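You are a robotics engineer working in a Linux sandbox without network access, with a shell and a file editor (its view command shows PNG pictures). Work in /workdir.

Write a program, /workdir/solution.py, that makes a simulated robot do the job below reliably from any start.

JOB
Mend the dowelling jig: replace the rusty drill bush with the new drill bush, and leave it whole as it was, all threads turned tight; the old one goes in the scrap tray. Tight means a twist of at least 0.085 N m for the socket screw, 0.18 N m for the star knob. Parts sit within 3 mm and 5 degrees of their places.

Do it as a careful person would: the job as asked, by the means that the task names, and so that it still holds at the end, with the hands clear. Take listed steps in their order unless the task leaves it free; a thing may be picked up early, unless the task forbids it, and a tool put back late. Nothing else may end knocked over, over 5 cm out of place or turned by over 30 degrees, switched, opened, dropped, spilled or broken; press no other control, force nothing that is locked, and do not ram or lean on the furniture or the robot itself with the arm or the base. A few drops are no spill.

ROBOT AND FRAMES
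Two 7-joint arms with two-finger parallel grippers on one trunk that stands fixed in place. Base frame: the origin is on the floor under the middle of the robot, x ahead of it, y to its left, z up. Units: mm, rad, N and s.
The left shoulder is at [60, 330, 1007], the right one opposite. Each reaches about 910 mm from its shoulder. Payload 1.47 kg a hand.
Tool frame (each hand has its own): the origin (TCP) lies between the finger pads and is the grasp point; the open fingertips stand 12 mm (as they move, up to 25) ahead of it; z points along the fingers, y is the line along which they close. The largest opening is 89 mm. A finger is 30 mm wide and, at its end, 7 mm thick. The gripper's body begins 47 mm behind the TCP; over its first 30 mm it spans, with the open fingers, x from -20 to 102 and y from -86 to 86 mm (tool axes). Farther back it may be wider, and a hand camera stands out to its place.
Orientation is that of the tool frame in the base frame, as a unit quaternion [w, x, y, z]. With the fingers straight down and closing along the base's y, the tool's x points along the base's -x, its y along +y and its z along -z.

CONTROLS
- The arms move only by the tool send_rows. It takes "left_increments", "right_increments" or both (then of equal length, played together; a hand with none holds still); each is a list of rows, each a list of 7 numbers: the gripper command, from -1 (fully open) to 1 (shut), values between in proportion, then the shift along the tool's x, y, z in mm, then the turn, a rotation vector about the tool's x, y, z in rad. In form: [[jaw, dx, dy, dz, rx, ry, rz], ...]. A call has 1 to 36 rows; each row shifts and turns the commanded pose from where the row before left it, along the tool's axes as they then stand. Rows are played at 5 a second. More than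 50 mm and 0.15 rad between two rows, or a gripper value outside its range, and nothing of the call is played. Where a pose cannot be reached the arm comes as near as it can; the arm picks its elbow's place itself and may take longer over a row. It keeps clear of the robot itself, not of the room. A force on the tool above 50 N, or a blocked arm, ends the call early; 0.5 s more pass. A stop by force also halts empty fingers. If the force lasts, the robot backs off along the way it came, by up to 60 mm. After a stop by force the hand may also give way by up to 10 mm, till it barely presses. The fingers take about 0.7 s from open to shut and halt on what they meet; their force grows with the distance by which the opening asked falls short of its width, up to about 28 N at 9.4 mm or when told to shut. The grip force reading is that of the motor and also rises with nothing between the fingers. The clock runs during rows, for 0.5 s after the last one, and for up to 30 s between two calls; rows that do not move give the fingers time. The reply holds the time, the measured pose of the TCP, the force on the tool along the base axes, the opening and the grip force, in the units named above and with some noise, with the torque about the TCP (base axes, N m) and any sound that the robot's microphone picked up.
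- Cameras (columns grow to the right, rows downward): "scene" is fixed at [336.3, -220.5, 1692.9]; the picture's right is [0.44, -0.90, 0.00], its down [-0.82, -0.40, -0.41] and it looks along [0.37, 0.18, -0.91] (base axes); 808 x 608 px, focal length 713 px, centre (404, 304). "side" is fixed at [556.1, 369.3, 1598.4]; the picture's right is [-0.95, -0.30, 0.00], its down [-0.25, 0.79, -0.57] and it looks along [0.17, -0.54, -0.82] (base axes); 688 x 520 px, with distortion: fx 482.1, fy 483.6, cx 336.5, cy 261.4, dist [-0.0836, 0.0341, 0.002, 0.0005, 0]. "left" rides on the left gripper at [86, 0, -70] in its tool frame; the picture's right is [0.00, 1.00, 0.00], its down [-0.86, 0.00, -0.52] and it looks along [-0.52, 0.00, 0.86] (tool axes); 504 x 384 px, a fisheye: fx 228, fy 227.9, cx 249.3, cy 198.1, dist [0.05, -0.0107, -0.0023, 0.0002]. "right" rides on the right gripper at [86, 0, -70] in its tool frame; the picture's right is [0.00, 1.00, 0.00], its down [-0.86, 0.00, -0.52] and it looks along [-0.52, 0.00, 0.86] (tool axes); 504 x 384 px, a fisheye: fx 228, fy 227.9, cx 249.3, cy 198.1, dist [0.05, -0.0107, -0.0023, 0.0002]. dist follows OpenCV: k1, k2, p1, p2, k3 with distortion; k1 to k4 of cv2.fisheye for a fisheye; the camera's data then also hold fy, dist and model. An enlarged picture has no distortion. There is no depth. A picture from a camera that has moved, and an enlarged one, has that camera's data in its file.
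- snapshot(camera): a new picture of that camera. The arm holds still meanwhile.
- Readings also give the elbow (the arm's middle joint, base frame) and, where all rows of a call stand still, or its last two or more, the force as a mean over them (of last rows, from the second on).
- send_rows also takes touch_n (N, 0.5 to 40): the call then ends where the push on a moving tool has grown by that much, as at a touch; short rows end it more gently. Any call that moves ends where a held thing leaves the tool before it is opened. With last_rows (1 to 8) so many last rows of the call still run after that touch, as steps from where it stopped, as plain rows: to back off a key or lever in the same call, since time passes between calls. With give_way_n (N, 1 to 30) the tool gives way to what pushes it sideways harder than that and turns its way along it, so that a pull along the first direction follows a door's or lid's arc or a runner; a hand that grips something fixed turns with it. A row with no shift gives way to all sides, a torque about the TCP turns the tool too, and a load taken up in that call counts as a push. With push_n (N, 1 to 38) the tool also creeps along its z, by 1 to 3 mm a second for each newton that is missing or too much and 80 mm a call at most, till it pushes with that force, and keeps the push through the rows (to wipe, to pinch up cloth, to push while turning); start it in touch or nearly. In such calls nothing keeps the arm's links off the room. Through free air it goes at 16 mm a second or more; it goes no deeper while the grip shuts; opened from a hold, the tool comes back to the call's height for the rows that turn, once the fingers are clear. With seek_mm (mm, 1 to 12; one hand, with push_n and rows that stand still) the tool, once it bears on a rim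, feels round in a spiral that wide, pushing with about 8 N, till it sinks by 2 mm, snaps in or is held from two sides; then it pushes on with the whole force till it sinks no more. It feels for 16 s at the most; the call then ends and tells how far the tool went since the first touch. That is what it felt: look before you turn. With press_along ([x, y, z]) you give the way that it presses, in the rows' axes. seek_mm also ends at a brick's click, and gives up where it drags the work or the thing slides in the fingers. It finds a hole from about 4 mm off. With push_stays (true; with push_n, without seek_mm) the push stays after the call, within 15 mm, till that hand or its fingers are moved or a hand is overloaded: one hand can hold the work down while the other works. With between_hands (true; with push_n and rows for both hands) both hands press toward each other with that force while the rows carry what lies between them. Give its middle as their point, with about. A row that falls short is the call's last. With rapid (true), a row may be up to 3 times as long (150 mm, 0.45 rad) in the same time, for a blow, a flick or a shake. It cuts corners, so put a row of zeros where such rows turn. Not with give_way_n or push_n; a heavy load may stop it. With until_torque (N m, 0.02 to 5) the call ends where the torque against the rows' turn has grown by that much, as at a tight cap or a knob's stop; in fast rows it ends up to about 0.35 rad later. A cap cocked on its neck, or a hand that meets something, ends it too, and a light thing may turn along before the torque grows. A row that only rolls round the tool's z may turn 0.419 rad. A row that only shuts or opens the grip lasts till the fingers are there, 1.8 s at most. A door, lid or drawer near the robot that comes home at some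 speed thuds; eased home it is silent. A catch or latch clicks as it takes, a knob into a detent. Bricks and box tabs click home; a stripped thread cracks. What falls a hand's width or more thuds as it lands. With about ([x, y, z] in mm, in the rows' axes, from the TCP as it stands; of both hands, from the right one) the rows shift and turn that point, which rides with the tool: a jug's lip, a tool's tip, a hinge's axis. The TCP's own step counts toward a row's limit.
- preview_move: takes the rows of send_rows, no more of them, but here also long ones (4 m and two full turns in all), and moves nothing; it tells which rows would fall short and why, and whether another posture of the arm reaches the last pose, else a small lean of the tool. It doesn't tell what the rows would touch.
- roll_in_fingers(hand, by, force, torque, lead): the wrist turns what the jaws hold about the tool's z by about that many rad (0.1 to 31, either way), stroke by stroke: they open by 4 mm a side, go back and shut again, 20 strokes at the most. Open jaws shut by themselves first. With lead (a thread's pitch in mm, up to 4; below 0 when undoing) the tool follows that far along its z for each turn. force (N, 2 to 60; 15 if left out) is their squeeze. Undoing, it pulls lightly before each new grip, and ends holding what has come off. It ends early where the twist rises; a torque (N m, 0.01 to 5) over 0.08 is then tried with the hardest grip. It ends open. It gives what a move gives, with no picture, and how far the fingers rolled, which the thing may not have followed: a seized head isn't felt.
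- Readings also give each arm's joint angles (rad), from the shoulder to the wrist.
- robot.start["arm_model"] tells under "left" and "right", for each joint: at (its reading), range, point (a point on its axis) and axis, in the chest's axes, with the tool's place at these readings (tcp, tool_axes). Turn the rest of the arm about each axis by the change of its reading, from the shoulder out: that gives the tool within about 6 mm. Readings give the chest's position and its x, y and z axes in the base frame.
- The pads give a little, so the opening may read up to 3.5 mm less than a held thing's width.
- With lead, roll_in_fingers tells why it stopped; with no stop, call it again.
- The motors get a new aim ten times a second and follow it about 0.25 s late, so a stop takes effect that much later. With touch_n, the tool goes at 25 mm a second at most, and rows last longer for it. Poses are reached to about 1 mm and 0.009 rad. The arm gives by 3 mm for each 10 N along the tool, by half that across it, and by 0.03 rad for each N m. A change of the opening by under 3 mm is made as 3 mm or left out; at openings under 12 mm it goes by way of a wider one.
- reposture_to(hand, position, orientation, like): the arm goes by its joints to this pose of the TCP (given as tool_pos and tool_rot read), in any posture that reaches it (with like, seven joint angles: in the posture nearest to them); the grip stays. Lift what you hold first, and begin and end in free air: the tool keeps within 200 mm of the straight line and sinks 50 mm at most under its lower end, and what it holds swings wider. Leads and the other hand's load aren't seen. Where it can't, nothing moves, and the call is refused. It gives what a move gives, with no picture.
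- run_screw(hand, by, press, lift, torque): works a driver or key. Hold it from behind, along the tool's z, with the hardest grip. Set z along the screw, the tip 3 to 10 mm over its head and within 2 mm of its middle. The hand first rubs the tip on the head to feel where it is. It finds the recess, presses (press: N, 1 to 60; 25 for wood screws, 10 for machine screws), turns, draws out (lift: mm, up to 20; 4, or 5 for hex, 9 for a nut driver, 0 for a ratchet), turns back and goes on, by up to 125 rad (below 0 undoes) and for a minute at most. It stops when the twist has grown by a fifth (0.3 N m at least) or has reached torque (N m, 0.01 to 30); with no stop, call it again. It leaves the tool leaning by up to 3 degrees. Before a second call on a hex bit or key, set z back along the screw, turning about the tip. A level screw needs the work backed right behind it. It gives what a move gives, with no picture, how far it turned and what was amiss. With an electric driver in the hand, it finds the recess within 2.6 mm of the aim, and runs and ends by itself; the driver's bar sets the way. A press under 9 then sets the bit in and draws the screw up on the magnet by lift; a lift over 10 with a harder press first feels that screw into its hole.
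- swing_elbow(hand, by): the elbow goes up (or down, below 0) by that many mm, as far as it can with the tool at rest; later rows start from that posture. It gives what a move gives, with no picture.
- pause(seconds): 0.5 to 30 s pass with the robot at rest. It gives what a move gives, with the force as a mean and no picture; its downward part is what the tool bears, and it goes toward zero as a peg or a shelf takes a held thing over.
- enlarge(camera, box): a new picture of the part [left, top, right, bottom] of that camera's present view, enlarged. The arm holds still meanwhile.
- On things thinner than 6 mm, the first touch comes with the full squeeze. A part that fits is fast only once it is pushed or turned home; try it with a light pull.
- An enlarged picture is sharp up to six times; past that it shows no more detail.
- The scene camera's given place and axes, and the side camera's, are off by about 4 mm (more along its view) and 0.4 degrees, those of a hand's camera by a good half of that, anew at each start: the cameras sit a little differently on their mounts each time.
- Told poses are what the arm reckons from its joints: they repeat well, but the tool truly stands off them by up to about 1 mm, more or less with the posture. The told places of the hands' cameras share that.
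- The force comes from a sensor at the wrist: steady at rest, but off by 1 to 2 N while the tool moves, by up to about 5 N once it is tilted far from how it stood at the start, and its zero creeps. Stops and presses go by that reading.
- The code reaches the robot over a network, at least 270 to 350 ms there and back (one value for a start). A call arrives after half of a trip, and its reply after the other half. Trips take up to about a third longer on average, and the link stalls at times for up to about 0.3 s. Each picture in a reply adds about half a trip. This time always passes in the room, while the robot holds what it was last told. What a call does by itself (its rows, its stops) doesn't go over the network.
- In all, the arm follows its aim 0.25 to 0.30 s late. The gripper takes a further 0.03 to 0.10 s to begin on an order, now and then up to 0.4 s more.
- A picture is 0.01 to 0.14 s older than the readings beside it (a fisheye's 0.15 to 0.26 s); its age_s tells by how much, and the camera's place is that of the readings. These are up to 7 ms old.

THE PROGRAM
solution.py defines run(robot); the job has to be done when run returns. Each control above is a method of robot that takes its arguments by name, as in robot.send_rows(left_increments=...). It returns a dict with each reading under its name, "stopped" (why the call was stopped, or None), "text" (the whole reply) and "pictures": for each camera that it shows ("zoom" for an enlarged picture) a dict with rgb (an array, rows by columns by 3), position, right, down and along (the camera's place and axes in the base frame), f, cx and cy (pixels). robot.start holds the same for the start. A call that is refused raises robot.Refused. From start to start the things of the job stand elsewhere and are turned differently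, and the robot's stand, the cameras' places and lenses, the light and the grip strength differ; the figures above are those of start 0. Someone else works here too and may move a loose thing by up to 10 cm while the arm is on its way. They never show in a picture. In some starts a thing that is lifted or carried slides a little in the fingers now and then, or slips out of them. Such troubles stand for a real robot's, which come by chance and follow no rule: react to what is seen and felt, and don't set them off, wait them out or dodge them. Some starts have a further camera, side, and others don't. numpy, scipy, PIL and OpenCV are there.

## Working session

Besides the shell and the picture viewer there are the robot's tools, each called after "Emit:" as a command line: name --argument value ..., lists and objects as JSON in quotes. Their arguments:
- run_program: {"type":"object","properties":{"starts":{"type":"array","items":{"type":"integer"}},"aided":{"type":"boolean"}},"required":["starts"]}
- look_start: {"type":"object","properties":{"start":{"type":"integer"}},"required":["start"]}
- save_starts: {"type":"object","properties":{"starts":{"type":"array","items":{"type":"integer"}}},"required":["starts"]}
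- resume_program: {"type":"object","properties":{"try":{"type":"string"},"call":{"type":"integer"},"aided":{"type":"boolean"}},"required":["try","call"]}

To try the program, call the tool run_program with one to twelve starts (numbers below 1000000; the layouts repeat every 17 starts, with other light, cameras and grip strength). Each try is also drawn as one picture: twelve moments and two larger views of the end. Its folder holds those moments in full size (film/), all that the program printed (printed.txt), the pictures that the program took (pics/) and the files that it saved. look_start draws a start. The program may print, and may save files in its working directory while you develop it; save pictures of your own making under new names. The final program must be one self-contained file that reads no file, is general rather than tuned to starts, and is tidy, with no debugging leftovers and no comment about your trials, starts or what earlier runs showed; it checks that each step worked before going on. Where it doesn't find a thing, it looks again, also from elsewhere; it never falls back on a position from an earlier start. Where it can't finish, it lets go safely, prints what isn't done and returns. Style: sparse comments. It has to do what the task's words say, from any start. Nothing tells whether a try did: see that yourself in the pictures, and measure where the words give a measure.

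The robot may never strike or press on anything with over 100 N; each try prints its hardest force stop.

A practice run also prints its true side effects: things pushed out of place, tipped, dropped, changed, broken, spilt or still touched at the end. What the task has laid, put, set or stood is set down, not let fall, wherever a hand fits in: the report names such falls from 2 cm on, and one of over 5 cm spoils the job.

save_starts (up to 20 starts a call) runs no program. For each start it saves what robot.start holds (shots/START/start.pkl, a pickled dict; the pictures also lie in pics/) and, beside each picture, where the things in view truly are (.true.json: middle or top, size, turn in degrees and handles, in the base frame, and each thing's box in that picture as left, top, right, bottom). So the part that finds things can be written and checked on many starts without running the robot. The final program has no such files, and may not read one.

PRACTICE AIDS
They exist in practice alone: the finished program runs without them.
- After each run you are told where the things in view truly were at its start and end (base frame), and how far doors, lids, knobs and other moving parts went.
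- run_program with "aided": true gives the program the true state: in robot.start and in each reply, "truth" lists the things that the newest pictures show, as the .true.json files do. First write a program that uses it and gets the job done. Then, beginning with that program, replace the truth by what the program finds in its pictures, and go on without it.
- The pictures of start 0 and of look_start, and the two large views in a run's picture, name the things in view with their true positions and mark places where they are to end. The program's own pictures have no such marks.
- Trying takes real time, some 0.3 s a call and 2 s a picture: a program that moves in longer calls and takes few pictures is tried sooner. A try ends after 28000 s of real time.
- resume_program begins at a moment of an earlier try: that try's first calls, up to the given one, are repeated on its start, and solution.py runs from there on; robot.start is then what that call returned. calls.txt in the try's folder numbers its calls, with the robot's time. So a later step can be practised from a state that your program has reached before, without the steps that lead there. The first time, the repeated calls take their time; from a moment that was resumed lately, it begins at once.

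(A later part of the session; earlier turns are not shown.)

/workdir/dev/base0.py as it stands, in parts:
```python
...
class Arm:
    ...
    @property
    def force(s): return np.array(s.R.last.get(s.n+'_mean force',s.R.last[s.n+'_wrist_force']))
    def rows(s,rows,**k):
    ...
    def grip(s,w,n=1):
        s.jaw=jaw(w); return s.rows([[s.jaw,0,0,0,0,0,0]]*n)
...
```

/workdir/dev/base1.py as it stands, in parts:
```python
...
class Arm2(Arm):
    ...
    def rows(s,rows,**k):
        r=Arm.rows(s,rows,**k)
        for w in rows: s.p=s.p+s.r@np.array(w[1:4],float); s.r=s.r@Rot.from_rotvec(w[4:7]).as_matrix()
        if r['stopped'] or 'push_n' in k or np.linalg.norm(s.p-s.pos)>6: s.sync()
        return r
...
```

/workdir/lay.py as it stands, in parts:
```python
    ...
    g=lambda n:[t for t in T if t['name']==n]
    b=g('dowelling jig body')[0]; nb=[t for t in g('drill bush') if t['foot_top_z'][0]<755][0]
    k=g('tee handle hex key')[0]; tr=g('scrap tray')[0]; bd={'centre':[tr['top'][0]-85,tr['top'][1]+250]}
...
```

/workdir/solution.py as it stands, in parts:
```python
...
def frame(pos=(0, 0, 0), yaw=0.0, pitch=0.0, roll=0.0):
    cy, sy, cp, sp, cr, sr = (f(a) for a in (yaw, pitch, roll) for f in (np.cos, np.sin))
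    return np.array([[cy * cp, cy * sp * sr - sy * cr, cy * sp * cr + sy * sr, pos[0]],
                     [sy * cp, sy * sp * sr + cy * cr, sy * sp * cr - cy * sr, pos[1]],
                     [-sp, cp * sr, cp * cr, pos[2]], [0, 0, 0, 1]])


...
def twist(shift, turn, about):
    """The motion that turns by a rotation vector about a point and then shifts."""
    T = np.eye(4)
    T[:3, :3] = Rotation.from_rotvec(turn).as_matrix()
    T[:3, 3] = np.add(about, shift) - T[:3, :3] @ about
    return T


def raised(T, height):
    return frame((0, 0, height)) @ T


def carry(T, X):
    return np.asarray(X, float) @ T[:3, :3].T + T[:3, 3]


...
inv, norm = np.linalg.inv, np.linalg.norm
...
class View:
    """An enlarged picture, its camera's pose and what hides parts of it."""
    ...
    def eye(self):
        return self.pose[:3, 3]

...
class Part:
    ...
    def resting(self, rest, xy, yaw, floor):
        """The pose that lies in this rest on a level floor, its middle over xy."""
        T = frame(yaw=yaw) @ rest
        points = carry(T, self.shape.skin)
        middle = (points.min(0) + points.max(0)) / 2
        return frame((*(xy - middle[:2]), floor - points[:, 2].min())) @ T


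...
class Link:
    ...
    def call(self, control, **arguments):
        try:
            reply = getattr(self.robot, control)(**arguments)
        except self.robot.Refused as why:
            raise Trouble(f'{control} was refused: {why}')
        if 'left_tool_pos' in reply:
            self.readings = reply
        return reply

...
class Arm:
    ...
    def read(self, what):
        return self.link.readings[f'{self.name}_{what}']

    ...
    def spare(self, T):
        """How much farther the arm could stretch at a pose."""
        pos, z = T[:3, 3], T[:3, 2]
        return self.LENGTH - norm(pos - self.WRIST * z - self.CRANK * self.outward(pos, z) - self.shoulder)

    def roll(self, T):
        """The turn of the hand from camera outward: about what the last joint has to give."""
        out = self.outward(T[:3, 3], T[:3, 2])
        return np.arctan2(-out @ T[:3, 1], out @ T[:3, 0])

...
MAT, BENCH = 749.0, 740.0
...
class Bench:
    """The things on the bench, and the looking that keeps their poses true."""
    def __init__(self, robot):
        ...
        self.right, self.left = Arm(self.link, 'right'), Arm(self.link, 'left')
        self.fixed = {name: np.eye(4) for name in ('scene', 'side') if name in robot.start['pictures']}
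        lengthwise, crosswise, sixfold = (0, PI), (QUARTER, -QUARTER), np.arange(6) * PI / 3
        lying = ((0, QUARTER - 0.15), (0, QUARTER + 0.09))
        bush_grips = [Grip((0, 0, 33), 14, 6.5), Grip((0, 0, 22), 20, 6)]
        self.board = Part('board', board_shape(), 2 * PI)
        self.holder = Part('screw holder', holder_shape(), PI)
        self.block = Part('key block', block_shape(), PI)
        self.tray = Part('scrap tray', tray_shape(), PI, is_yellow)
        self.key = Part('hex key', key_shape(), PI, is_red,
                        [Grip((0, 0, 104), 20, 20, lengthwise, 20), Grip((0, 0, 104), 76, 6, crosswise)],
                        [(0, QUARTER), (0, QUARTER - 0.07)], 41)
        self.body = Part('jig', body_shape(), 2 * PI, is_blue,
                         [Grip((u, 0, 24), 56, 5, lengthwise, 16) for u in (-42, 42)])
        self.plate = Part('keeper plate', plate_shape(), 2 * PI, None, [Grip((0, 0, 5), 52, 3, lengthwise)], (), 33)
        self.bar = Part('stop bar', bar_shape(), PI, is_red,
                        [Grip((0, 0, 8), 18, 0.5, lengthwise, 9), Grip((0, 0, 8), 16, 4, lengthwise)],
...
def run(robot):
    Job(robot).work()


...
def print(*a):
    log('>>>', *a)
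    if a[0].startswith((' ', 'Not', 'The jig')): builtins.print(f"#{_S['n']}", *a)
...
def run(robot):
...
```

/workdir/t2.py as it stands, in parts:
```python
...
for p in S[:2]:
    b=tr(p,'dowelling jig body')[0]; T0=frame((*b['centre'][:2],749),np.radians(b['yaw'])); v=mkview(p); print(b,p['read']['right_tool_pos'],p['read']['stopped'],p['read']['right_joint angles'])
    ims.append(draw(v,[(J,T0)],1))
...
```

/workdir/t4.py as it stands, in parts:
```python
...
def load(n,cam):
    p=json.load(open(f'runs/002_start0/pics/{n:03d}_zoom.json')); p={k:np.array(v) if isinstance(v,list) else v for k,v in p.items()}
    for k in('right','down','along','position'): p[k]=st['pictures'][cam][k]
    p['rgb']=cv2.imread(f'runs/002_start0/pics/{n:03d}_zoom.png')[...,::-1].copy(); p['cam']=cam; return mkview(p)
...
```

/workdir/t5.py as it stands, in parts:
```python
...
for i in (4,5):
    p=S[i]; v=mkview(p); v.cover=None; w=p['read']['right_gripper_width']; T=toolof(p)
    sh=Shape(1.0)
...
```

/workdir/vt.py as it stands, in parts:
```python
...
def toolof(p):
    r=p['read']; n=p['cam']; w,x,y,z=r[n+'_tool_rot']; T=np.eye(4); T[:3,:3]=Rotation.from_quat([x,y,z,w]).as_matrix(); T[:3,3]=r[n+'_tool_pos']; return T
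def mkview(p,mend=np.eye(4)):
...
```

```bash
        if norm(miss) > 0.5:
            arm.send(arm.shift_rows(0.85 * miss))
        arm.shut(self.part, self.grip)

    def stroke(self, way, **options):
        """Turn as far as the wrist goes; gives the angle and whether the twist stopped it."""
        arm, first = self.arm, self.arm.last_joint
        angle = self.ends[way] - first
        ahead = 0 if 'push_n' in options else angle / (2 * PI)
        stopped = arm.send(arm.roll_rows(angle, self.about, ahead), **options)
        if arm.width < self.grip.width - 4:
            raise Trouble(f'the fingers slid off the {self.part.name}')
        return abs(arm.last_joint - first), bool(stopped)

    def is_free(self):
        """Try with a light pull."""
        arm = self.arm
        arm.send(arm.shift_rows(3 * UP, 2) + arm.rest_rows(2))
        free = arm.force[2] > self.zero - 2
        arm.send(arm.shift_rows(-2.5 * UP if free else -3 * UP))
        return free


def tighten(arm, about, rest, torque):
    """Turn on in small steps until the twist, read at rest, is reached; gives whether it was."""
    for _ in range(40):
        lack = torque - (arm.torque - rest)
        if lack <= 0:
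            return True
        step = min(np.clip(1.5 * lack, 0.03, 0.25), arm.ROLL + 0.1 - arm.last_joint)
        if step < 0.02:
            break
        arm.send(arm.roll_rows(step, about, most=0.08))
    return False


def relax(arm, about, rest):
    """Turn back until the twist is gone."""
    for _ in range(8):
        if arm.torque - rest < 0.03:
            break
        arm.send(arm.roll_rows(-0.03, about))


# ---------------------------------------------------------------- the job

class Job(Handler):
    SCREW_TORQUE, KNOB_TORQUE = 0.13, 0.27
    THREAD = 5.0        # a free screw stands this much over a tight one

    def __init__(self, robot):
        super().__init__(robot)
        self.old, self.dragged = None, np.zeros(3)
        self.turned = {part: 0.0 for part in (self.knob, *self.screws)}
        self.free, self.tight = set(), set()

    def unfold(self):
        for arm in (self.left, self.right):
            arm.unfold(self.parking(arm))
        self.survey()

    def sight(self, arm, part):
        """Learn how a hand's camera sits, from three sides of a still part."""
        views, poses, tools = [], [], []
        self.find(part)
        way = (part.pose[:3, 3] - arm.shoulder) * [1, 1, 0]
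        spot = arm.shoulder + unit(way) * np.clip(norm(way), 480, 670)
        for roll in (-2.1, 0.0, 2.1):
            self.go(arm, arm.posed((*spot[:2], MAT + 146), roll), 89)
            view = self.zoom(arm, self.around(carry(part.pose, self.figure(part).skin), 20), part)
            rating, T = self.match(view, part, part.pose, 20, 0.15, LEVEL)
            if rating < SURE:
                part.lost = True
                raise Trouble(f'the {part.name} is not where it was')
            views, poses, tools = views + [view], poses + [T], tools + [arm.pose]
        T, mend = calibrate(views, tools, self.figure(part), poses)
        if min(view.score(self.figure(part), T) for view in views) < SURE:
            raise Trouble(f'the views of the {part.name} do not agree')
        arm.mend = frame((0, 0, T[2, 3] - MAT)) @ mend @ arm.mend
        part.pose = raised(T, MAT - T[2, 3])

    def align(self):
        """Learn the right camera on the jig, and move what the fixed camera saw to match."""
        seen = self.body.pose
        self.sight(self.right, self.body)
        shift = frame(self.body.pose[:3, 3] - seen[:3, 3])
        if norm(shift[:3, 3]) < 25:
            self.fixed['scene'] = shift
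            for part in (self.board, *self.fittings):
                part.pose = shift @ part.pose

    def level(self):
        """Learn the right hand's true height by a touch on the knob."""
        arm = self.right
        self.arrange()
        self.go(arm, arm.posed(carry(self.knob.pose, (0, 0, 90))), 89)
        self.see(arm, self.body)
        goal = arm.posed(carry(self.knob.pose, (0, 0, 22 + tip_ahead(14))))
        arm.set_jaw(14)
        arm.move(raised(goal, 8), 15)
        if arm.feel(raised(goal, -7), 1.5, 2.5) < 1:
            raise Trouble('the knob was not felt')
        error = goal[2, 3] - arm.pose[2, 3]
        arm.sag, arm.mend = arm.sag + error, frame((0, 0, error)) @ arm.mend
        arm.move(raised(arm.pose, 12))

    def leeway(self, T):
        """By how much the jig, at this pose, lies within the right hand's reach and clear of the key."""
        points = carry(T, [(*at, 0) for at in (*SCREW_SEATS, STUD)])[:, :2]
        reach = norm(points - self.right.shoulder[:2], axis=1)
        handle = carry(self.block.pose, [(0, y, 0) for y in (-30, 0, 30)])[:, :2]
        return min(692 - reach.max(), reach.min() - 480, norm(points[:, None] - handle, axis=2).min() - 108)

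    def drag(self, moves):
        """Slide the jig by the first of the moves (x, y, turn) whose way is clear."""
        body = self.body

        def moved(move):
            return twist((*move[:2], 0), move[2] * UP, body.pose[:3, 3]) @ body.pose

        def choose():
            relief = self.relief(body)
            room, foot = relief.room(MAT), body.shape.skin[body.shape.skin[:, 2] < 1]

            def free(move):
                return room[relief.cells(carry(moved(move), foot))].min()
            goals = (move for move in moves() if min(free(move * k) for k in (0.4, 0.7, 1)) >= min(10, free(0 * move)))
            goals = [(0.1 * i, moved(move)) for i, move in zip(range(40), goals)]
            return self.plan(body, goals, [self.right, self.left])
        plan = self.take(body, choose)
        first = body.pose
        try:
            plan.arm.move(plan.goal @ inv(body.offset), 6)
        finally:
            self.dragged += [*(body.pose - first)[:2, 3], wrap(yaw_of(body.pose) - yaw_of(first))]
        self.let_go(plan.arm)
        self.see(plan.arm, body)

    def arrange(self):
        """Have the jig where the right hand can work on it."""
        def moves():
            moves = grid(spread(-140, 140, 10), spread(-140, 140, 10), spread(-0.4, 0.4, 0.2))
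            for move in moves[np.argsort(norm(moves * [1, 1, 80], axis=1))]:
                if self.leeway(twist((*move[:2], 0), move[2] * UP, self.body.pose[:3, 3]) @ self.body.pose) > 10:
                    yield move
        self.find(self.body)
        if self.leeway(self.body.pose) < 0:
            self.drag(moves)

    def return_jig(self):
        if norm(self.dragged * [1, 1, 100]) > 22:
            self.drag(lambda: (-self.dragged * k for k in (1, 0.9, 0.8, 0.7, 0.6)))

    def thread(self, part, way):
        """Bring the fingers round a knob or screw of the jig."""
        self.arrange()
        roll = -2.4 * way if part.period else 0.0
        plan = self.approach(part, lambda: self.plan(part, [(0, part.pose)], [self.right], roll=roll))
        return Thread(self.right, part, plan.grip)

    def undo(self, part):
        """Turn a knob or screw until a pull finds it free; the fingers stay shut on it."""
        thread = self.thread(part, -1)
        for _ in range(16):
            thread.regrip(-1)
            self.turned[part] += thread.stroke(-1)[0] / (2 * PI)
            if self.turned[part] > 4.5 and thread.is_free():
                self.free.add(part)
                return thread
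        raise Trouble(f'the {part.name} does not come free')

    def hang_screws(self, height):
        for screw in self.screws:
            if screw.seated:
                screw.offset = raised(screw.seat[1], height)

    def remove_knob(self):
        if self.knob.seated:
            thread = self.undo(self.knob)
            arm, knob = self.right, self.knob
            rise = np.clip(arm.pose[2, 3] - thread.centre[2], 0, 2)
            knob.pose = frame((*arm.pose[:2, 3], knob.pose[2, 3] + knob.travel + rise / 2), yaw_of(arm.pose))
            arm.hold(knob, thread.grip)
            arm.move(raised(arm.pose, 8))
            self.set_aside(arm)
        self.fetch(self.knob)

    def lift_off(self, part):
        if part.seated:
            self.arrange()
            plan = self.take(part, lambda: self.plan(part, self.spots(part), [self.right]))
            self.draw_out(plan.arm)
            if part is self.plate:
                self.hang_screws(0)
            try:
                self.put(plan.arm, plan.goal)
            finally:
                if part is self.plate:
                    self.hang_screws(10)
        self.fetch(part)

    def free_screws(self):
        for screw in self.screws:
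            if screw not in self.free:
                thread = self.undo(screw)
                screw.offset = raised(screw.seat[1], self.THREAD)
                self.right.release(thread.grip.opening)
                self.withdraw(self.right, screw)

    def pick_rusty(self):
        self.arrange()
        for roll in (0.0, 2.0, -2.0):
            arm, T = self.lookout(self.body.pose[:3, 3], MAT + 140, [self.right], roll)
            if arm is None:
                continue
            self.go(arm, T, 89)
            self.see(arm, self.body)
            view = self.zoom(arm, self.around(carry(self.body.pose, self.body.shape.skin), 5), *self.bushes)
            shares = [view.colour_share(bush.shape, bush.pose, is_brown) for bush in self.bushes]
            if max(shares) > 0.2 + sorted(shares)[1]:
                self.old = self.bushes[np.argmax(shares)]
                self.old.name, self.new.seat = 'rusty bush', self.old.seat
                return
        raise Trouble('no bush looks rusty')

    def scrapped(self):
        self.find(self.old)
        middle = carry(inv(self.tray.pose) @ self.old.pose, (0, 0, 20))
        return self.old.parent is None and (abs(middle) < [38, 50, 35]).all()

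    def scrap(self):
        old, tray = self.old, self.tray

        def choose():
            places = grid([-14, 0, 14], [-20, 0, 20], [4])
            goals = [(norm(at[:2]) / 20, tray.pose @ frame(at, yaw)) for at in places for yaw in np.arange(24) * PI / 12]
            return self.plan(old, sorted(goals, key=lambda f: f[0]), [self.right], LEANS)
        self.find(tray)
        if self.scrapped():
            return
        if old.seated:
            self.arrange()
        elif choose() is None:
            self.fetch(old)
        seated = old.seated
        plan = self.take(old, choose)
        arm, place = plan.arm, inv(tray.pose) @ plan.goal
        if seated:
            self.draw_out(arm)
        self.go(arm, raised(plan.goal @ inv(old.offset), 24))
        self.see(arm, tray)
        self.put(arm, tray.pose @ place)
        self.see(arm, old)
        if not self.scrapped():
            raise Trouble('the rusty bush is not in the tray')

    def seats(self, part):
        parent, offset = part.seat
        yaws = [0] if part.period > 2 else np.arange(24) * PI / 12
        return [(0, parent.pose @ offset @ frame(yaw=yaw)) for yaw in yaws]

    def bring(self, part, roll=0.0):
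        """Take a loose part so that it can be put in its seat."""
        def choose():
            return self.plan(part, self.seats(part), [self.right], LEANS, roll)
        self.find(part)
        if choose() is None:
            self.fetch(part)
        return self.take(part, choose).goal

    def aim(self, arm, parent, place, height):
        """Look at the held part and at what takes it, then bring it to a height over its place there."""
        def tool(height):
            return raised(parent.pose @ place, height) @ inv(arm.held.offset)
        hover = tool(height + 12)
        steps = ((-70, 0, 0), (0, 60, 0), (0, -60, 0), (0, 0, 0)) if arm.held is self.plate else ((-25, 0, 0), (0, 0, 0))
        looks = [frame(hover[:3, :3] @ step * [1, 1, 0]) @ hover for step in steps]
        self.go(arm, next((T for T in looks if arm.spare(T) > 8), hover))
        self.see(arm, parent)
        self.inspect(arm)
        arm.move(tool(height + 8), 20)
        arm.move(tool(height), 8)
        arm.settle(tool(height), arm.held.offset[:3, 3])
        return tool

    def insert(self, arm, goal, short=0.0):
        """Slide the held part into its seat, to so much short of home."""
        part, parent = arm.held, arm.held.seat[0]
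        place = inv(parent.pose) @ goal
        for _ in range(3):
            tool = self.aim(arm, parent, place, part.travel + 3)
            for dx, dy in ((0, 0), (1, 0), (-1, 0), (0, 1), (0, -1)):
                way = arm.pose[2, 3] - tool(short - 3)[2, 3]
                arm.send(arm.shift_rows(-way * UP, int(way / 2.5) + 1), touch_n=4 if short else 8)
                if arm.pose[2, 3] < tool(short + 3)[2, 3]:
                    return
                height = arm.pose[2, 3] - tool(0)[2, 3] + 2
                arm.move(tool(height))
                arm.settle(tool(height) @ frame((dx, dy, 0)), part.offset[:3, 3])
            arm.move(tool(part.travel + 10), 6)
        raise Trouble(f'the {part.name} does not go in')

    def seat(self, arm, goal, short=0.0):
        part = arm.held
        self.insert(arm, goal, short)
        self.let_go(arm, part.seat[0])
        part.offset = raised(part.seat[1], short)

    def check_seated(self, part):
        """Look from above whether a part sits in its place."""
        arm, expected = self.right, part.pose
        for roll in (arm.roll(arm.pose), 0.0, 2.0):
            _, T = self.lookout(expected[:3, 3], max(MAT + 140, expected[2, 3] + part.shape.skin[:, 2].max() + 50),
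                                [arm], roll)
            if T is None:
                continue
            self.go(arm, T, 89)
            self.see(arm, part)
            expected = part.pose
            if part is self.key or self.refine(arm, part, np.eye(6)) and apart(part.pose, expected) < 2.5:
                part.pose = expected
                return
            part.pose = expected
        part.attach(None)
        part.lost = True
        raise Trouble(f'the {part.name} is not in its place')

    def install(self, part, short=0.0):
        if not part.seated:
            self.arrange()
            goal = self.bring(part)
            if part is self.plate:
                self.hang_screws(0)
            try:
                self.seat(self.right, goal, short)
            finally:
                if part is self.plate:
                    self.hang_screws(self.THREAD if part.seated else 10)
        self.check_seated(part)

    def run_down(self, thread, torque):
        """Turn clockwise until the twist rises."""
        for _ in range(16):
            thread.regrip(1)
            if thread.stroke(1, until_torque=torque)[1]:
                return True
        return False

    def start_screws(self):
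        for screw in self.screws:
            if screw in self.free:
                self.install(screw, self.THREAD)
                screw.offset = screw.seat[1]
                thread = self.thread(screw, 1)
                self.run_down(thread, 0.04)
                self.right.release(thread.grip.opening)
                self.withdraw(self.right, screw)
                self.free.discard(screw)

    def take_key(self):
        arm, key = self.right, self.key
        if arm.held is key:
            return
        if not key.seated:
            self.return_key()
        self.take(key, lambda: self.plan(key, [(0, key.pose)], [arm]))
        self.draw_out(arm)

    def return_key(self):
        arm, key = self.right, self.key
        if not key.seated:
            if arm.held is key:
                goal = self.best_goal(arm, arm.held_grip, inv(key.offset), self.seats(key), self.relief())[1]
                goal = self.seats(key)[0][1] @ frame(yaw=PI) if goal is None else goal
            else:
                goal = self.bring(key)
            self.seat(arm, goal)
        self.check_seated(key)

    def engage(self, screw, way):
        """Set the held key into a screw's socket, with the wrist free to turn that way."""
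        arm, key = self.right, self.key
        head = screw.pose @ frame((0, 0, 26))
        yaw = yaw_of(arm.posed(head[:3, 3] + 110 * UP, -1.6 * way) @ key.offset)
        place = inv(self.body.pose) @ frame(head[:3, 3], yaw)
        tool = self.aim(arm, self.body, place, 2.5)
        for dx, dy in ((0, 0), (0.7, 0), (-0.7, 0), (0, 0.7), (0, -0.7), (1.4, 0), (-1.4, 0)):
            tip = key.offset[:3, 3]
            arm.settle(tool(2.5) @ frame((dx, dy, 0)), tip, 0.25)
            rest = arm.torque
            arm.send(arm.shift_rows(-7.5 * UP, 6), touch_n=3)
            arm.send(arm.roll_rows(1.2 * way, tip, most=0.09), push_n=5, until_torque=0.04)
            arm.send(arm.rest_rows(3), push_n=8)
            if arm.pose[2, 3] < tool(-2.2)[2, 3]:
                return rest
            arm.move(raised(arm.pose, 4))
            arm.move(tool(2.5))
        raise Trouble('the key does not find the socket')

    def tighten_screws(self):
        arm = self.right
        for screw in self.screws:
            for _ in range(10):
                if screw in self.tight:
                    break
                if not arm.held:
                    self.arrange()
                self.take_key()
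                rest = self.engage(screw, 1)
                tip = self.key.offset[:3, 3]
                if tighten(arm, tip, rest, self.SCREW_TORQUE):
                    self.tight.add(screw)
                relax(arm, tip, rest)
                arm.send(arm.shift_rows(14 * UP, 5))
            else:
                raise Trouble('a screw does not get tight')

    def fit_knob(self):
        arm, knob = self.right, self.knob
        if knob.seated:
            thread = self.thread(knob, 1)
        else:
            self.arrange()
            goal = self.bring(knob, -2.5)
            for _ in range(4):
                zero = arm.force[2]
                self.insert(arm, goal, knob.travel)
                thread = Thread(arm, knob, arm.held_grip)
                thread.zero = zero
                thread.stroke(1, push_n=4, until_torque=0.1)
                if not thread.is_free():
                    break
                arm.move(raised(arm.pose, 6))
            else:
                raise Trouble('the knob does not take the thread')
            arm.forget(self.body)
            knob.offset = raised(knob.offset, knob.seat[1][2, 3] - knob.offset[2, 3])
            thread.centre[2] = (knob.pose @ thread.grip.tool(0))[2, 3] + 1
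        if not self.run_down(thread, 0.08):
            raise Trouble('the knob does not run down')
        thread.regrip(1)
        arm.send(arm.rest_rows(3), push_n=12)
        done = tighten(arm, thread.about, thread.rest, self.KNOB_TORQUE)
        relax(arm, thread.about, thread.rest)
        knob.pose = frame((self.body.pose @ knob.seat[1])[:3, 3], yaw_of(arm.pose))
        arm.release(thread.grip.opening)
        self.withdraw(arm, knob)
        if not done:
            raise Trouble('the knob does not get tight')
        self.check_seated(knob)

    def recover(self):
        """Empty both hands and lift them clear."""
        for arm in (self.right, self.left):
            part = arm.held
            if part is self.key:
                self.return_key()
            elif part is self.body:
                self.let_go(arm)
            elif part:
                self.set_aside(arm)
            elif arm.pose[2, 3] < self.SAFE:
                arm.release(arm.width + 6 * (arm.jaw > 0.99))
                arm.move(raised(arm.pose, 40), 10)

    def leave(self):
        self.park(self.right)
        self.park(self.left)

    def steps(self):
        return [('look over the bench', self.unfold),
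                ('measure the jig', self.align),
                ('measure the left of the board', lambda: self.sight(self.left, self.holder)),
                ('find the new bush', lambda: self.find(self.new)),
                ('feel the height of the jig', self.level),
                ('fetch the new bush', lambda: self.fetch(self.new)),
                ('take the knob off', self.remove_knob),
                ('take the stop bar off', lambda: self.lift_off(self.bar)),
                ('undo the screws', self.free_screws),
                ('take the keeper plate off', lambda: self.lift_off(self.plate)),
                ('tell the rusty bush', self.pick_rusty),
                ('scrap the rusty bush', self.scrap),
                ('fit the new bush', lambda: self.install(self.new)),
                ('fit the keeper plate', lambda: self.install(self.plate)),
                ('run the screws down', self.start_screws),
                ('tighten the screws', self.tighten_screws),
                ('put the key back', self.return_key),
                ('fit the stop bar', lambda: self.install(self.bar)),
                ('fit and tighten the knob', self.fit_knob),
                ('slide the jig back', self.return_jig),
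                ('take the hands away', self.leave)]

    def attempt(self, step, tries):
        for _ in range(tries):
            try:
                step()
                return True
            except Trouble as why:
                print(f'  {why}')
            if step != self.recover:
                self.attempt(self.recover, 3)
        return False

    def work(self):
        steps = self.steps()
        for i, (name, step) in enumerate(steps):
            print(name)
            if not self.attempt(step, 5):
                print('Not done: ' + ', '.join(name for name, _ in steps[i:]) + '.')
                self.attempt(self.leave, 1)
                return
        print('The jig is mended.')


def run(robot):
    Job(robot).work()
E
cat > dev/hook.py <<'E'


# ---- development hook
import builtins, pickle, sys, time, traceback
np.set_printoptions(precision=2, suppress=True, linewidth=200)
_LOG = open('log.txt', 'w'); _SH = []; _S = {'n': 0, 'job': None, 'truth': [], 't0': time.process_time()}
def log(*a): builtins.print(*a, file=_LOG, flush=True)
def print(*a):
    log('>>>', *a)
    if a[0].startswith((' ', 'Not', 'The jig')): builtins.print(f"#{_S['n']}", *a)
def _who(k=2, n=4):
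    f = sys._getframe(k); out = []
    while f and len(out) < n:
        if f.f_code.co_name not in ('send', 'follow', 'call', '_call', 'attempt', '<lambda>', 'w', 'enlarge', 'picture', 'zoom', '<genexpr>'): out.append(f.f_code.co_name)
        f = f.f_back
    return '<'.join(out)
_call0 = Link.call
def _call(self, control, **a):
    _S['n'] += 1
    r = _call0(self, control, **a)
    if 'truth' in r and r.get('pictures'): _S['truth'] = r['truth']
    n = 'left' if 'left_increments' in a or a.get('hand') == 'left' or a.get('camera') == 'left' else 'right'
    if control == 'enlarge':
        log(f"#{_S['n']} enlarge {a['camera']} {a['box']} {_who()}"); return r
    J = _S['job']; arm = getattr(J, n); T = arm.pose
    rows = a.get(n + '_increments', [])
    opt = {k: v for k, v in a.items() if k in ('touch_n', 'push_n', 'until_torque', 'seek_mm')}
    log(f"#{_S['n']} {r['time_s']:.0f}s {n[0]} {_who()} x{len(rows)} {opt or ''} p{T[:3,3].round(1)} tilt{np.degrees(np.arccos(min(1,-T[2,2]))):.1f} q7 {arm.last_joint:.2f} r {arm.roll(T):.2f} w{arm.width} F{arm.force.round(1)} Tz{arm.torque} {(r['stopped'] or '')[:95]}")
    for l in r['text'].split('\n'):
        if 'sound' in l or 'hear' in l: log('   !!', l)
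    return r
Link.call = _call
_NAMES = {'jig': 'dowelling jig body', 'hex key': 'tee handle hex key', 'new bush': 'drill bush', 'rusty bush': 'rusty drill bush'}
def _true(part, T):
    pts = carry(T, part.shape.skin); L = part.shape.skin; c = carry(T, (L.min(0) + L.max(0)) / 2)
    c_ = [t for t in _S['truth'] if _NAMES.get(part.name, part.name) in t['name']]
    if not c_: return f'c{c.round(1)} yaw {np.degrees(yaw_of(T)):.1f} tilt {np.degrees(tilt_of(T)):.1f}'
    t = min(c_, key=lambda t: norm(np.subtract(t.get('centre', t.get('top')), c)))
    return f"c{c.round(1)} yaw {np.degrees(yaw_of(T)):.1f} tilt {np.degrees(tilt_of(T)):.1f} | err {(c - t.get('centre', t.get('top'))).round(1)} true yaw {t.get('yaw')} tilt {t.get('tilt')}"
_zoom0 = Bench.zoom
def _zoom(self, camera, points, *subjects):
    v = _zoom0(self, camera, points, *subjects); _S['view'] = v
    _SH.append(dict(n=_S['n'], tag=_who(2, 2), png=cv2.imencode('.jpg', v.rgb[..., ::-1], [1, 96])[1], f=v.f, centre=v.centre, pose=v.pose, cover=v.cover.solids, marks=[], truth=_S['truth'], tool=self.right.pose, items=[]))
    return v
Bench.zoom = _zoom
def _mark(job, part, T, fig=True):
    shape = job.figure(part) if fig else part.shape
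    _SH[-1]['marks'].append(_S['view'].samples(shape, T)[1]); _SH[-1]['items'].append((part.name, T, shape.edges, shape.skin, shape.solids))
    return _S['view'].score(shape, T)
_match0 = Bench.match
def _match(self, view, part, T, *a, **k):
    r, F = _match0(self, view, part, T, *a, **k); _mark(self, part, F)
    log(f'     match[{len(_SH)-1}] {part.name} {r:.2f} moved {apart(T, F):.1f}', _true(part, F)); return r, F
Bench.match = _match
_scan0 = Bench.scan
def _scan(self, view, part, *a):
    t = time.process_time(); R = _scan0(self, view, part, *a)
    for r, F in R[:3]: log(f'     scan[{len(_SH)-1}] {part.name} {r:.2f}', _true(part, F), f'{time.process_time()-t:.1f}s')
    if R: _mark(self, part, R[0][1])
    return R
Bench.scan = _scan
_refine0 = Handler.refine
def _refine(self, arm, part, *a):
    T = part.pose; r = _refine0(self, arm, part, *a)
    log(f'     refine[{len(_SH)-1}] {part.name} {r} {_mark(self, part, part.pose, False):.2f} moved {(part.pose-T)[:3,3].round(2)}', _true(part, part.pose)); return r
Handler.refine = _refine
_inspect0 = Handler.inspect
def _inspect(self, arm):
    part = arm.held; O = part.offset
    try: _inspect0(self, arm)
    finally: log(f'     inspect[{len(_SH)-1}] {part.name} {_mark(self, part, part.pose):.2f} off {part.offset[:3,3].round(2)} moved {(part.offset-O)[:3,3].round(2)} turn {np.degrees(rotvec(part.offset @ inv(O))).round(1)}', _true(part, part.pose))
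Handler.inspect = _inspect
_plan0 = Handler.plan
def _plan(self, part, *a, **k):
    t = time.process_time(); p = _plan0(self, part, *a, **k)
    if p:
        T = part.pose @ p.grasp; G = p.goal @ p.grasp
        log(f'     plan {part.name} {p.arm.name} w{p.grip.width} at {T[:3,3].round(0)} slope {np.degrees(np.arccos(min(1,-T[2,2]))):.0f} roll {p.arm.roll(T):.2f} -> {G[:3,3].round(0)} slope {np.degrees(np.arccos(min(1,-G[2,2]))):.0f} roll {p.arm.roll(G):.2f} {time.process_time()-t:.1f}s')
    else: log(f'     plan {part.name} NONE {time.process_time()-t:.1f}s')
    return p
Handler.plan = _plan
_sight0 = Job.sight
def _sight(self, arm, part):
    _sight0(self, arm, part); log('     mend', arm.name, arm.mend[:3, 3], np.degrees(rotvec(arm.mend)), _true(part, part.pose))
Job.sight = _sight
def run(robot):
    J = _S['job'] = Job(robot)
    try:
        if 'TWEAK' in globals(): TWEAK(J)
        J.work()
    except Exception:
        log(traceback.format_exc()); builtins.print(traceback.format_exc()[-600:])
    finally:
        log('sag', J.right.sag, 'cpu', time.process_time() - _S['t0'])
        pickle.dump(_SH, open('shots.pkl', 'wb'))
E
cat > build.sh <<'E'
#!/bin/bash
# build.sh [dev [tweakfile]]
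cd /workdir
cat src/[a-g]_*.py > solution.py
if [ "$1" = dev ]; then cat dev/hook.py >> solution.py; [ -n "$2" ] && cat "$2" >> solution.py; fi
python3 -m py_compile solution.py && wc -l solution.py
E
chmod +x build.sh; ./build.sh dev; python3 -m pyflakes solution.py 2>/dev/null | head
```

```text
1871 solution.py
```

```bash
cd /workdir; cat > mock.py <<'E'
import sys,os,json,pickle,copy
N=int(sys.argv[1]); src=open('/workdir/solution.py').read()
os.makedirs(f'/tmp/mock{N}',exist_ok=True); os.chdir(f'/tmp/mock{N}')
main,hook=src.split('# ---- development hook')
exec(compile(main,'solution.py','exec'))
TR=[]
for c in('scene','side','left','right'):
    try: TR+=json.load(open(f'/workdir/shots/{N}/pics/000_{c}.true.json'))['things']
    except Exception: pass
g=lambda n:[t for t in TR if t['name']==n]
b=g('dowelling jig body')[0]; nb=[t for t in g('drill bush') if t['foot_top_z'][0]<755][0]; tray=g('scrap tray')[0]
def callers():
    f=sys._getframe(1); o=[]
    while f: o.append(f.f_code.co_name); f=f.f_back
    return o
class Mock:
    class Refused(Exception): pass
    def __init__(s):
        s.start=pickle.load(open(f'/workdir/shots/{N}/start.pkl','rb')); s.r={k:copy.deepcopy(v) for k,v in s.start.items() if k not in('pictures','truth')}
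        s.T={}; s.shut=0; s.count=0; s.tq=0
        for n in('left','right'):
            T=frame(s.r[n+'_tool_pos']); T[:3,:3]=Rotation.from_quat(np.roll(s.r[n+'_tool_rot'],-1)).as_matrix(); s.T[n]=T
    def reply(s,n,stopped=None,dt=1):
        T=s.T[n]; arm=getattr(_S['job'],n); s.r['time_s']+=dt
        s.r[n+'_tool_pos']=T[:3,3].round(1).tolist(); s.r[n+'_tool_rot']=np.roll(Rotation.from_matrix(T[:3,:3]).as_quat(),1).tolist()
        q=list(s.r[n+'_joint angles']); q[6]=arm.side*arm.roll(T); s.r[n+'_joint angles']=q
        s.r[n+'_torque']=[0,0,s.tq]
        return dict(s.r,stopped=stopped,text='',pictures={})
    def reposture_to(s,hand,position,orientation,like):
        T=frame(position); T[:3,:3]=Rotation.from_quat(np.roll(orientation,-1)).as_matrix(); s.T[hand]=T; return s.reply(hand,dt=4)
    def send_rows(s,**k):
        n='left' if 'left_increments' in k else 'right'; rows=np.array(k[n+'_increments']); who=callers(); stopped=None; arm=getattr(_S['job'],n)
        assert 1<=len(rows)<=36
        for r in rows:
            assert norm(r[1:4])<=50 and (norm(r[4:])<=0.15 or (norm(r[4:6])<1e-9 and abs(r[6])<=0.419)),r
            s.T[n]=s.T[n]@twist(r[1:4],r[4:],np.zeros(3))
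            assert arm.spare(s.T[n])>-3,(who,arm.spare(s.T[n]))
            assert abs(arm.roll(s.T[n]))<3.0,(who,arm.roll(s.T[n]))
        s.r[n+'_gripper_width']=s.shut if rows[-1][0]>0.999 else round((1-rows[-1][0])*44.5,1)
        s.r[n+'_wrist_force']=[0,0,0]
        if 'touch_n' in k:
            up=7 if 'level' in who or 'put' in who else 3 if 'insert' in who else 1.5 if 'engage' in who else 0
            if up and 'draw_out' not in who: s.T[n]=raised(s.T[n],up); stopped='touch'
        if 'run_down' in who and 'until_torque' in k:
            s.count+=1
            if s.count%7==0: stopped='torque'
        if 'is_free' in who and 'fit_knob' in who: s.r[n+'_wrist_force']=[0,0,-5]
        s.tq=s.tq+0.05 if 'tighten' in who else 0
        return s.reply(n,stopped,len(rows)*.2+.85)
    def enlarge(s,camera,box):
        p=dict(s.start['pictures'][camera]); p['rgb']=np.zeros((50,50,3),np.uint8); s.r['time_s']+=.6
        return dict(s.r,stopped=None,text='',pictures={'zoom':p})
M=Mock()
_sh=Arm.shut
def shut(self,part,grip): M.shut=grip.width; _sh(self,part,grip)
Arm.shut=shut
View.score=lambda *a:0.9
View.sweep=lambda self,shape,poses,*a:[(1,frame((tray['top'][0]-85,tray['top'][1]+250,MAT)) if 'survey' in callers() else poses[0])]
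def cs(self,shape,T,test): return float(norm(carry(inv(_S['job'].body.pose),T[:3,3])[:1])<5)
View.colour_share=cs
def fit(views,shape,T,*a,**k): return T
def calibrate(views,tools,shape,poses): return poses[0],np.eye(4)
def match(self,view,part,T,*a,**k):
    if part is self.new and part.lost: return 0.9,scan(self,view,part)[0][1]
    return 0.9,T
Bench.match=match
def scan(self,view,part,*a):
    if part is self.body: return [(0.9,frame((*b['centre'][:2],MAT),np.radians(b['yaw'])))]
    if part is self.new: return [(0.9,part.resting(part.rests[1 if nb['tilt'] else 0],np.array(nb['centre'][:2]),np.radians(float(sys.argv[2]) if len(sys.argv)>2 else nb['yaw']),nb['foot_top_z'][0]))]
Bench.scan=scan
exec(compile(hook,'hook','exec'))
run(M); builtins.print(N,'sim time',M.r['time_s'],'calls',_S['n'],'dragged',_S['job'].dragged)
E
time python3 mock.py 0; grep -E "plan|>>>" /tmp/mock0/log.txt; tail -20 /tmp/mock0/log.txt | cut -c1-200
```

```text
#376 The jig is mended.
0 sim time 757.9000000000003 calls 376 dragged [0. 0. 0.]
>>> look over the bench
>>> measure the jig
>>> measure the left of the board
>>> find the new bush
>>> feel the height of the jig
>>> fetch the new bush
     plan new bush left w14 at [662. 167. 800.] slope 0 roll 0.07 -> [575. 110. 800.] slope 0 roll -0.07 0.4s
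     plan new bush right w14 at [575. 110. 800.] slope 0 roll -0.01 -> [575. 110. 800.] slope 0 roll -0.01 0.0s
>>> take the knob off
     plan star knob right w28 at [649. -94. 842.] slope 0 roll 2.18 -> [649. -94. 842.] slope 0 roll 2.18 0.0s
     plan star knob right w28 at [675. -40. 782.] slope 0 roll -0.12 -> [675. -40. 782.] slope 0 roll -0.12 0.0s
>>> take the stop bar off
     plan stop bar right w18 at [649. -94. 826.] slope 0 roll 1.13 -> [ 615. -180.  782.] slope 0 roll 1.01 0.0s
     plan stop bar right w18 at [ 615. -180.  782.] slope 0 roll 1.01 -> [ 615. -180.  782.] slope 0 roll 1.01 0.0s
>>> undo the screws
     plan socket screw right w10 at [584. -70. 819.] slope 0 roll 1.21 -> [584. -70. 819.] slope 0 roll 1.21 0.0s
     plan socket screw right w10 at [ 677. -157.  819.] slope 0 roll 1.02 -> [ 677. -157.  819.] slope 0 roll 1.02 0.0s
>>> take the keeper plate off
     plan keeper plate right w52 at [ 637. -106.  807.] slope 0 roll 1.12 -> [635.  30. 773.] slope 0 roll 0.52 0.0s
     plan keeper plate right w52 at [635.  30. 773.] slope 0 roll 0.52 -> [635.  30. 773.] slope 0 roll 0.52 0.0s
>>> tell the rusty bush
>>> scrap the rusty bush
     plan rusty bush right w14 at [ 627. -115.  811.] slope 10 roll -0.21 -> [ 787. -350.  805.] slope 10 roll -0.03 0.3s
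>>> fit the new bush
     plan new bush right w14 at [575. 110. 800.] slope 0 roll -0.01 -> [ 630. -113.  810.] slope 0 roll -0.20 0.1s
     plan new bush right w14 at [575. 110. 800.] slope 0 roll -0.01 -> [ 630. -113.  810.] slope 0 roll -0.20 0.1s
>>> fit the keeper plate
     plan keeper plate right w52 at [635.  30. 773.] slope 0 roll 0.52 -> [ 637. -106.  807.] slope 0 roll 1.12 0.0s
     plan keeper plate right w52 at [635.  30. 773.] slope 0 roll 0.52 -> [ 637. -106.  807.] slope 0 roll 1.12 0.0s
>>> run the screws down
     plan socket screw right w10 at [584. -70. 819.] slope 0 roll 1.21 -> [584. -70. 819.] slope 0 roll 1.21 0.0s
     plan socket screw right w10 at [ 677. -157.  819.] slope 0 roll 1.02 -> [ 677. -157.  819.] slope 0 roll 1.02 0.0s
>>> tighten the screws
     plan hex key right w20 at [ 633. -350.  862.] slope 0 roll 1.54 -> [ 633. -350.  862.] slope 0 roll 1.54 0.0s
>>> put the key back
>>> fit the stop bar
     plan stop bar right w18 at [ 615. -180.  782.] slope 0 roll 1.01 -> [649. -94. 826.] slope 0 roll 1.13 0.0s
     plan stop bar right w18 at [ 615. -180.  782.] slope 0 roll 1.01 -> [649. -94. 826.] slope 0 roll 1.13 0.0s
>>> fit and tighten the knob
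     plan star knob right w28 at [675. -40. 782.] slope 0 roll -0.12 -> [649. -94. 842.] slope 0 roll -2.53 0.0s
     plan star knob right w28 at [675. -40. 782.] slope 0 roll -0.12 -> [649. -94. 842.] slope 0 roll -2.53 0.0s
>>> slide the jig back
>>> take the hands away
>>> The jig is mended.
#363 739s r fit_knob<work<run<<module> x3 {'push_n': 12} p[648.5 -93.6 842.7] tilt0.0 q7 -2.44 r -2.44 w28 F[0 0 0] Tz0 
#364 741s r tighten<fit_knob<work<run x4  p[648.5 -93.6 842.7] tilt0.0 q7 -2.19 r -2.19 w28 F[0 0 0] Tz0.05 
#365 742s r tighten<fit_knob<work<run x4  p[648.5 -93.6 842.7] tilt0.0 q7 -1.94 r -1.94 w28 F[0 0 0] Tz0.1 
#366 744s r tighten<fit_knob<work<run x4  p[648.5 -93.6 842.7] tilt0.0 q7 -1.69 r -1.69 w28 F[0 0 0] Tz0.15000000000000002 
#367 745s r tighten<fit_knob<work<run x3  p[648.5 -93.6 842.7] tilt0.0 q7 -1.51 r -1.51 w28 F[0 0 0] Tz0.2 
#368 747s r tighten<fit_knob<work<run x2  p[648.5 -93.6 842.7] tilt0.0 q7 -1.40 r -1.40 w28 F[0 0 0] Tz0.25 
#369 748s r tighten<fit_knob<work<run x1  p[648.5 -93.6 842.7] tilt0.0 q7 -1.37 r -1.37 w28 F[0 0 0] Tz0.3 
#370 749s r relax<fit_knob<work<run x1  p[648.5 -93.6 842.7] tilt0.0 q7 -1.40 r -1.40 w28 F[0 0 0] Tz0 
#371 750s r release<fit_knob<work<run x1  p[648.5 -93.6 842.7] tilt0.0 q7 -1.40 r -1.40 w39.0 F[0 0 0] Tz0 
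#372 751s r move<withdraw<fit_knob<work x2  p[648.5 -93.6 869. ] tilt0.0 q7 -1.40 r -1.40 w39.0 F[0 0 0] Tz0 
#373 752s r travel<go<check_seated<fit_knob x3  p[ 661.3 -152.2  889. ] tilt0.0 q7 -1.40 r -1.40 w89.0 F[0 0 0] Tz0 
#374 enlarge right [94, 0, 374, 279] _zoom<measure<see<check_seated
     match[62] jig 0.90 moved 0.0 c[ 637.  -106.   782.5] yaw -43.0 tilt 0.0
#375 enlarge right [204, 83, 275, 154] _zoom<refine<_refine<check_seated
     refine[63] star knob True 0.90 moved [0. 0. 0.] c[648.6 -93.6 820. ] yaw 102.2 tilt 0.0
>>> slide the jig back
>>> take the hands away
#376 758s r travel<park<leave<work x17  p[ 580.1 -539.9  980. ] tilt0.0 q7 0.00 r -0.00 w89.0 F[0 0 0] Tz0 
>>> The jig is mended.
sag 0.0 cpu 5.944585483
real	0m6.928s
user	0m6.608s
sys	0m0.308s
```

```bash
cd /workdir; seq 1 16 | xargs -P2 -I{} sh -c 'python3 mock.py {} 2>&1 | tail -8 | cut -c1-200'; for n in 2 5 7 8 10 11 12 13 14; do echo == $n; grep -E "plan (jig|new|rusty)|NONE" /tmp/mock$n/log.txt; done
```

```text
#27   there is no way to take the new bush
#29   there is no way to take the new bush
#29   there is no way to take the new bush
#29   there is no way to take the new bush
#29   there is no way to take the new bush
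#29 Not done: fetch the new bush, take the knob off, take the stop bar off, undo the screws, take the keeper plate off, tell the rusty bush, scrap the rusty bush, fit the new bush, fit the keeper plat
2 sim time 72.85 calls 30 dragged [0. 0. 0.]
#376 The jig is mended.
1 sim time 761.1000000000004 calls 376 dragged [0. 0. 0.]
#376 The jig is mended.
3 sim time 763.8999999999995 calls 376 dragged [0. 0. 0.]
#376 The jig is mended.
4 sim time 767.6999999999996 calls 376 dragged [0. 0. 0.]
#26   the fingers met something over the jig
#32   the fingers met something over the jig
#38   the fingers met something over the jig
#44   the fingers met something over the jig
#50   the fingers met something over the jig
#52 Not done: feel the height of the jig, fetch the new bush, take the knob off, take the stop bar off, undo the screws, take the keeper plate off, tell the rusty bush, scrap the rusty bush, fit the n
5 sim time 115.19999999999993 calls 53 dragged [0. 0. 0.]
#25   the fingers met something over the jig
#31   the fingers met something over the jig
#37   the fingers met something over the jig
#43   the fingers met something over the jig
#49   the fingers met something over the jig
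#51 Not done: feel the height of the jig, fetch the new bush, take the knob off, take the stop bar off, undo the screws, take the keeper plate off, tell the rusty bush, scrap the rusty bush, fit the n
7 sim time 110.54999999999995 calls 52 dragged [0. 0. 0.]
#26   the fingers met something over the jig
#32   the fingers met something over the jig
#38   the fingers met something over the jig
#44   the fingers met something over the jig
#50   the fingers met something over the jig
#52 Not done: feel the height of the jig, fetch the new bush, take the knob off, take the stop bar off, undo the screws, take the keeper plate off, tell the rusty bush, scrap the rusty bush, fit the n
8 sim time 117.79999999999994 calls 53 dragged [0. 0. 0.]
#376 The jig is mended.
6 sim time 768.0999999999993 calls 376 dragged [0. 0. 0.]
#26   the fingers met something over the jig
#32   the fingers met something over the jig
#38   the fingers met something over the jig
#44   the fingers met something over the jig
#50   the fingers met something over the jig
#52 Not done: feel the height of the jig, fetch the new bush, take the knob off, take the stop bar off, undo the screws, take the keeper plate off, tell the rusty bush, scrap the rusty bush, fit the n
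10 sim time 114.99999999999997 calls 53 dragged [0. 0. 0.]
#26   the fingers met something over the jig
#32   the fingers met something over the jig
#38   the fingers met something over the jig
#44   the fingers met something over the jig
#50   the fingers met something over the jig
#52 Not done: feel the height of the jig, fetch the new bush, take the knob off, take the stop bar off, undo the screws, take the keeper plate off, tell the rusty bush, scrap the rusty bush, fit the n
11 sim time 116.39999999999993 calls 53 dragged [0. 0. 0.]
#25   the fingers met something over the jig
#31   the fingers met something over the jig
#37   the fingers met something over the jig
#43   the fingers met something over the jig
#49   the fingers met something over the jig
#51 Not done: feel the height of the jig, fetch the new bush, take the knob off, take the stop bar off, undo the screws, take the keeper plate off, tell the rusty bush, scrap the rusty bush, fit the n
12 sim time 110.94999999999995 calls 52 dragged [0. 0. 0.]
#379 The jig is mended.
9 sim time 762.6499999999996 calls 379 dragged [0. 0. 0.]
#26   the fingers met something over the jig
#32   the fingers met something over the jig
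#38   the fingers met something over the jig
#44   the fingers met something over the jig
#50   the fingers met something over the jig
#52 Not done: feel the height of the jig, fetch the new bush, take the knob off, take the stop bar off, undo the screws, take the keeper plate off, tell the rusty bush, scrap the rusty bush, fit the n
14 sim time 114.99999999999993 calls 53 dragged [0. 0. 0.]
#145   there is no way to take the keeper plate
#147   there is no way to take the keeper plate
#147   there is no way to take the keeper plate
#147   there is no way to take the keeper plate
#147   there is no way to take the keeper plate
#147 Not done: take the keeper plate off, tell the rusty bush, scrap the rusty bush, fit the new bush, fit the keeper plate, run the screws down, tighten the screws, put the key back, fit the stop bar
13 sim time 332.3 calls 148 dragged [0. 0. 0.]
#382 The jig is mended.
15 sim time 775.5999999999995 calls 382 dragged [0. 0. 0.]
#379 The jig is mended.
16 sim time 755.2499999999998 calls 379 dragged [0. 0. 0.]
== 2
     plan new bush NONE 0.0s
     plan new bush NONE 0.0s
     plan new bush NONE 0.0s
     plan new bush NONE 0.0s
     plan new bush NONE 0.0s
     plan new bush NONE 0.0s
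     plan new bush NONE 0.0s
     plan new bush NONE 0.0s
     plan new bush NONE 0.0s
     plan new bush NONE 0.0s
== 5
     plan jig right w56 at [ 725. -144.  790.] slope 0 roll -1.25 -> [ 705. -144.  790.] slope 0 roll -1.24 0.0s
     plan jig right w56 at [ 725. -144.  790.] slope 0 roll -1.25 -> [ 705. -144.  790.] slope 0 roll -1.24 0.0s
     plan jig right w56 at [ 725. -144.  790.] slope 0 roll -1.25 -> [ 705. -144.  790.] slope 0 roll -1.24 0.0s
     plan jig right w56 at [ 725. -144.  790.] slope 0 roll -1.25 -> [ 705. -144.  790.] slope 0 roll -1.24 0.0s
     plan jig right w56 at [ 725. -144.  790.] slope 0 roll -1.25 -> [ 705. -144.  790.] slope 0 roll -1.24 0.0s
== 7
     plan jig left w56 at [678.  53. 790.] slope 0 roll 0.90 -> [638.  23. 790.] slope 0 roll 0.84 0.0s
     plan jig left w56 at [678.  53. 790.] slope 0 roll 0.90 -> [638.  23. 790.] slope 0 roll 0.84 0.0s
     plan jig left w56 at [678.  53. 790.] slope 0 roll 0.90 -> [638.  23. 790.] slope 0 roll 0.84 0.0s
     plan jig left w56 at [678.  53. 790.] slope 0 roll 0.90 -> [638.  23. 790.] slope 0 roll 0.84 0.0s
     plan jig left w56 at [678.  53. 790.] slope 0 roll 0.90 -> [638.  23. 790.] slope 0 roll 0.84 0.0s
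== 8
     plan jig right w56 at [621.  21. 790.] slope 0 roll -0.31 -> [568. -14. 790.] slope 0 roll -0.52 0.0s
     plan jig right w56 at [621.  21. 790.] slope 0 roll -0.31 -> [568. -14. 790.] slope 0 roll -0.52 0.0s
     plan jig right w56 at [621.  21. 790.] slope 0 roll -0.31 -> [568. -14. 790.] slope 0 roll -0.52 0.0s
     plan jig right w56 at [621.  21. 790.] slope 0 roll -0.31 -> [568. -14. 790.] slope 0 roll -0.52 0.0s
     plan jig right w56 at [621.  21. 790.] slope 0 roll -0.31 -> [568. -14. 790.] slope 0 roll -0.52 0.0s
== 10
     plan jig right w56 at [ 625. -221.  790.] slope 0 roll 1.19 -> [ 633. -212.  790.] slope 0 roll 0.80 0.0s
     plan jig right w56 at [ 625. -221.  790.] slope 0 roll 1.19 -> [ 633. -212.  790.] slope 0 roll 0.80 0.0s
     plan jig right w56 at [ 625. -221.  790.] slope 0 roll 1.19 -> [ 633. -212.  790.] slope 0 roll 0.80 0.0s
     plan jig right w56 at [ 625. -221.  790.] slope 0 roll 1.19 -> [ 633. -212.  790.] slope 0 roll 0.80 0.0s
     plan jig right w56 at [ 625. -221.  790.] slope 0 roll 1.19 -> [ 633. -212.  790.] slope 0 roll 0.80 0.0s
== 11
     plan jig right w56 at [649.  -1. 790.] slope 0 roll -1.18 -> [629. -21. 790.] slope 0 roll -1.20 0.0s
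     plan jig right w56 at [649.  -1. 790.] slope 0 roll -1.18 -> [629. -21. 790.] slope 0 roll -1.20 0.0s
     plan jig right w56 at [649.  -1. 790.] slope 0 roll -1.18 -> [629. -21. 790.] slope 0 roll -1.20 0.0s
     plan jig right w56 at [649.  -1. 790.] slope 0 roll -1.18 -> [629. -21. 790.] slope 0 roll -1.20 0.0s
     plan jig right w56 at [649.  -1. 790.] slope 0 roll -1.18 -> [629. -21. 790.] slope 0 roll -1.20 0.0s
== 12
     plan jig left w56 at [652.  64. 790.] slope 0 roll 0.68 -> [612.  44. 790.] slope 0 roll 0.62 0.0s
     plan jig left w56 at [652.  64. 790.] slope 0 roll 0.68 -> [612.  44. 790.] slope 0 roll 0.62 0.0s
     plan jig left w56 at [652.  64. 790.] slope 0 roll 0.68 -> [612.  44. 790.] slope 0 roll 0.62 0.0s
     plan jig left w56 at [652.  64. 790.] slope 0 roll 0.68 -> [612.  44. 790.] slope 0 roll 0.62 0.0s
     plan jig left w56 at [652.  64. 790.] slope 0 roll 0.68 -> [612.  44. 790.] slope 0 roll 0.62 0.0s
== 13
     plan new bush NONE 0.0s
     plan new bush left w14 at [788. 289. 792.] slope 10 roll -0.14 -> [582. 102. 801.] slope 10 roll 0.05 0.3s
     plan new bush right w14 at [585. 100. 800.] slope 0 roll 0.09 -> [585. 100. 800.] slope 0 roll 0.09 0.0s
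     plan keeper plate NONE 0.1s
     plan keeper plate NONE 0.0s
     plan keeper plate NONE 0.0s
     plan keeper plate NONE 0.0s
     plan keeper plate NONE 0.0s
== 14
     plan jig right w56 at [ 672. -121.  790.] slope 0 roll -0.47 -> [ 638. -146.  790.] slope 0 roll -0.70 0.0s
     plan jig right w56 at [ 672. -121.  790.] slope 0 roll -0.47 -> [ 638. -146.  790.] slope 0 roll -0.70 0.0s
     plan jig right w56 at [ 672. -121.  790.] slope 0 roll -0.47 -> [ 638. -146.  790.] slope 0 roll -0.70 0.0s
     plan jig right w56 at [ 672. -121.  790.] slope 0 roll -0.47 -> [ 638. -146.  790.] slope 0 roll -0.70 0.0s
     plan jig right w56 at [ 672. -121.  790.] slope 0 roll -0.47 -> [ 638. -146.  790.] slope 0 roll -0.70 0.0s
```

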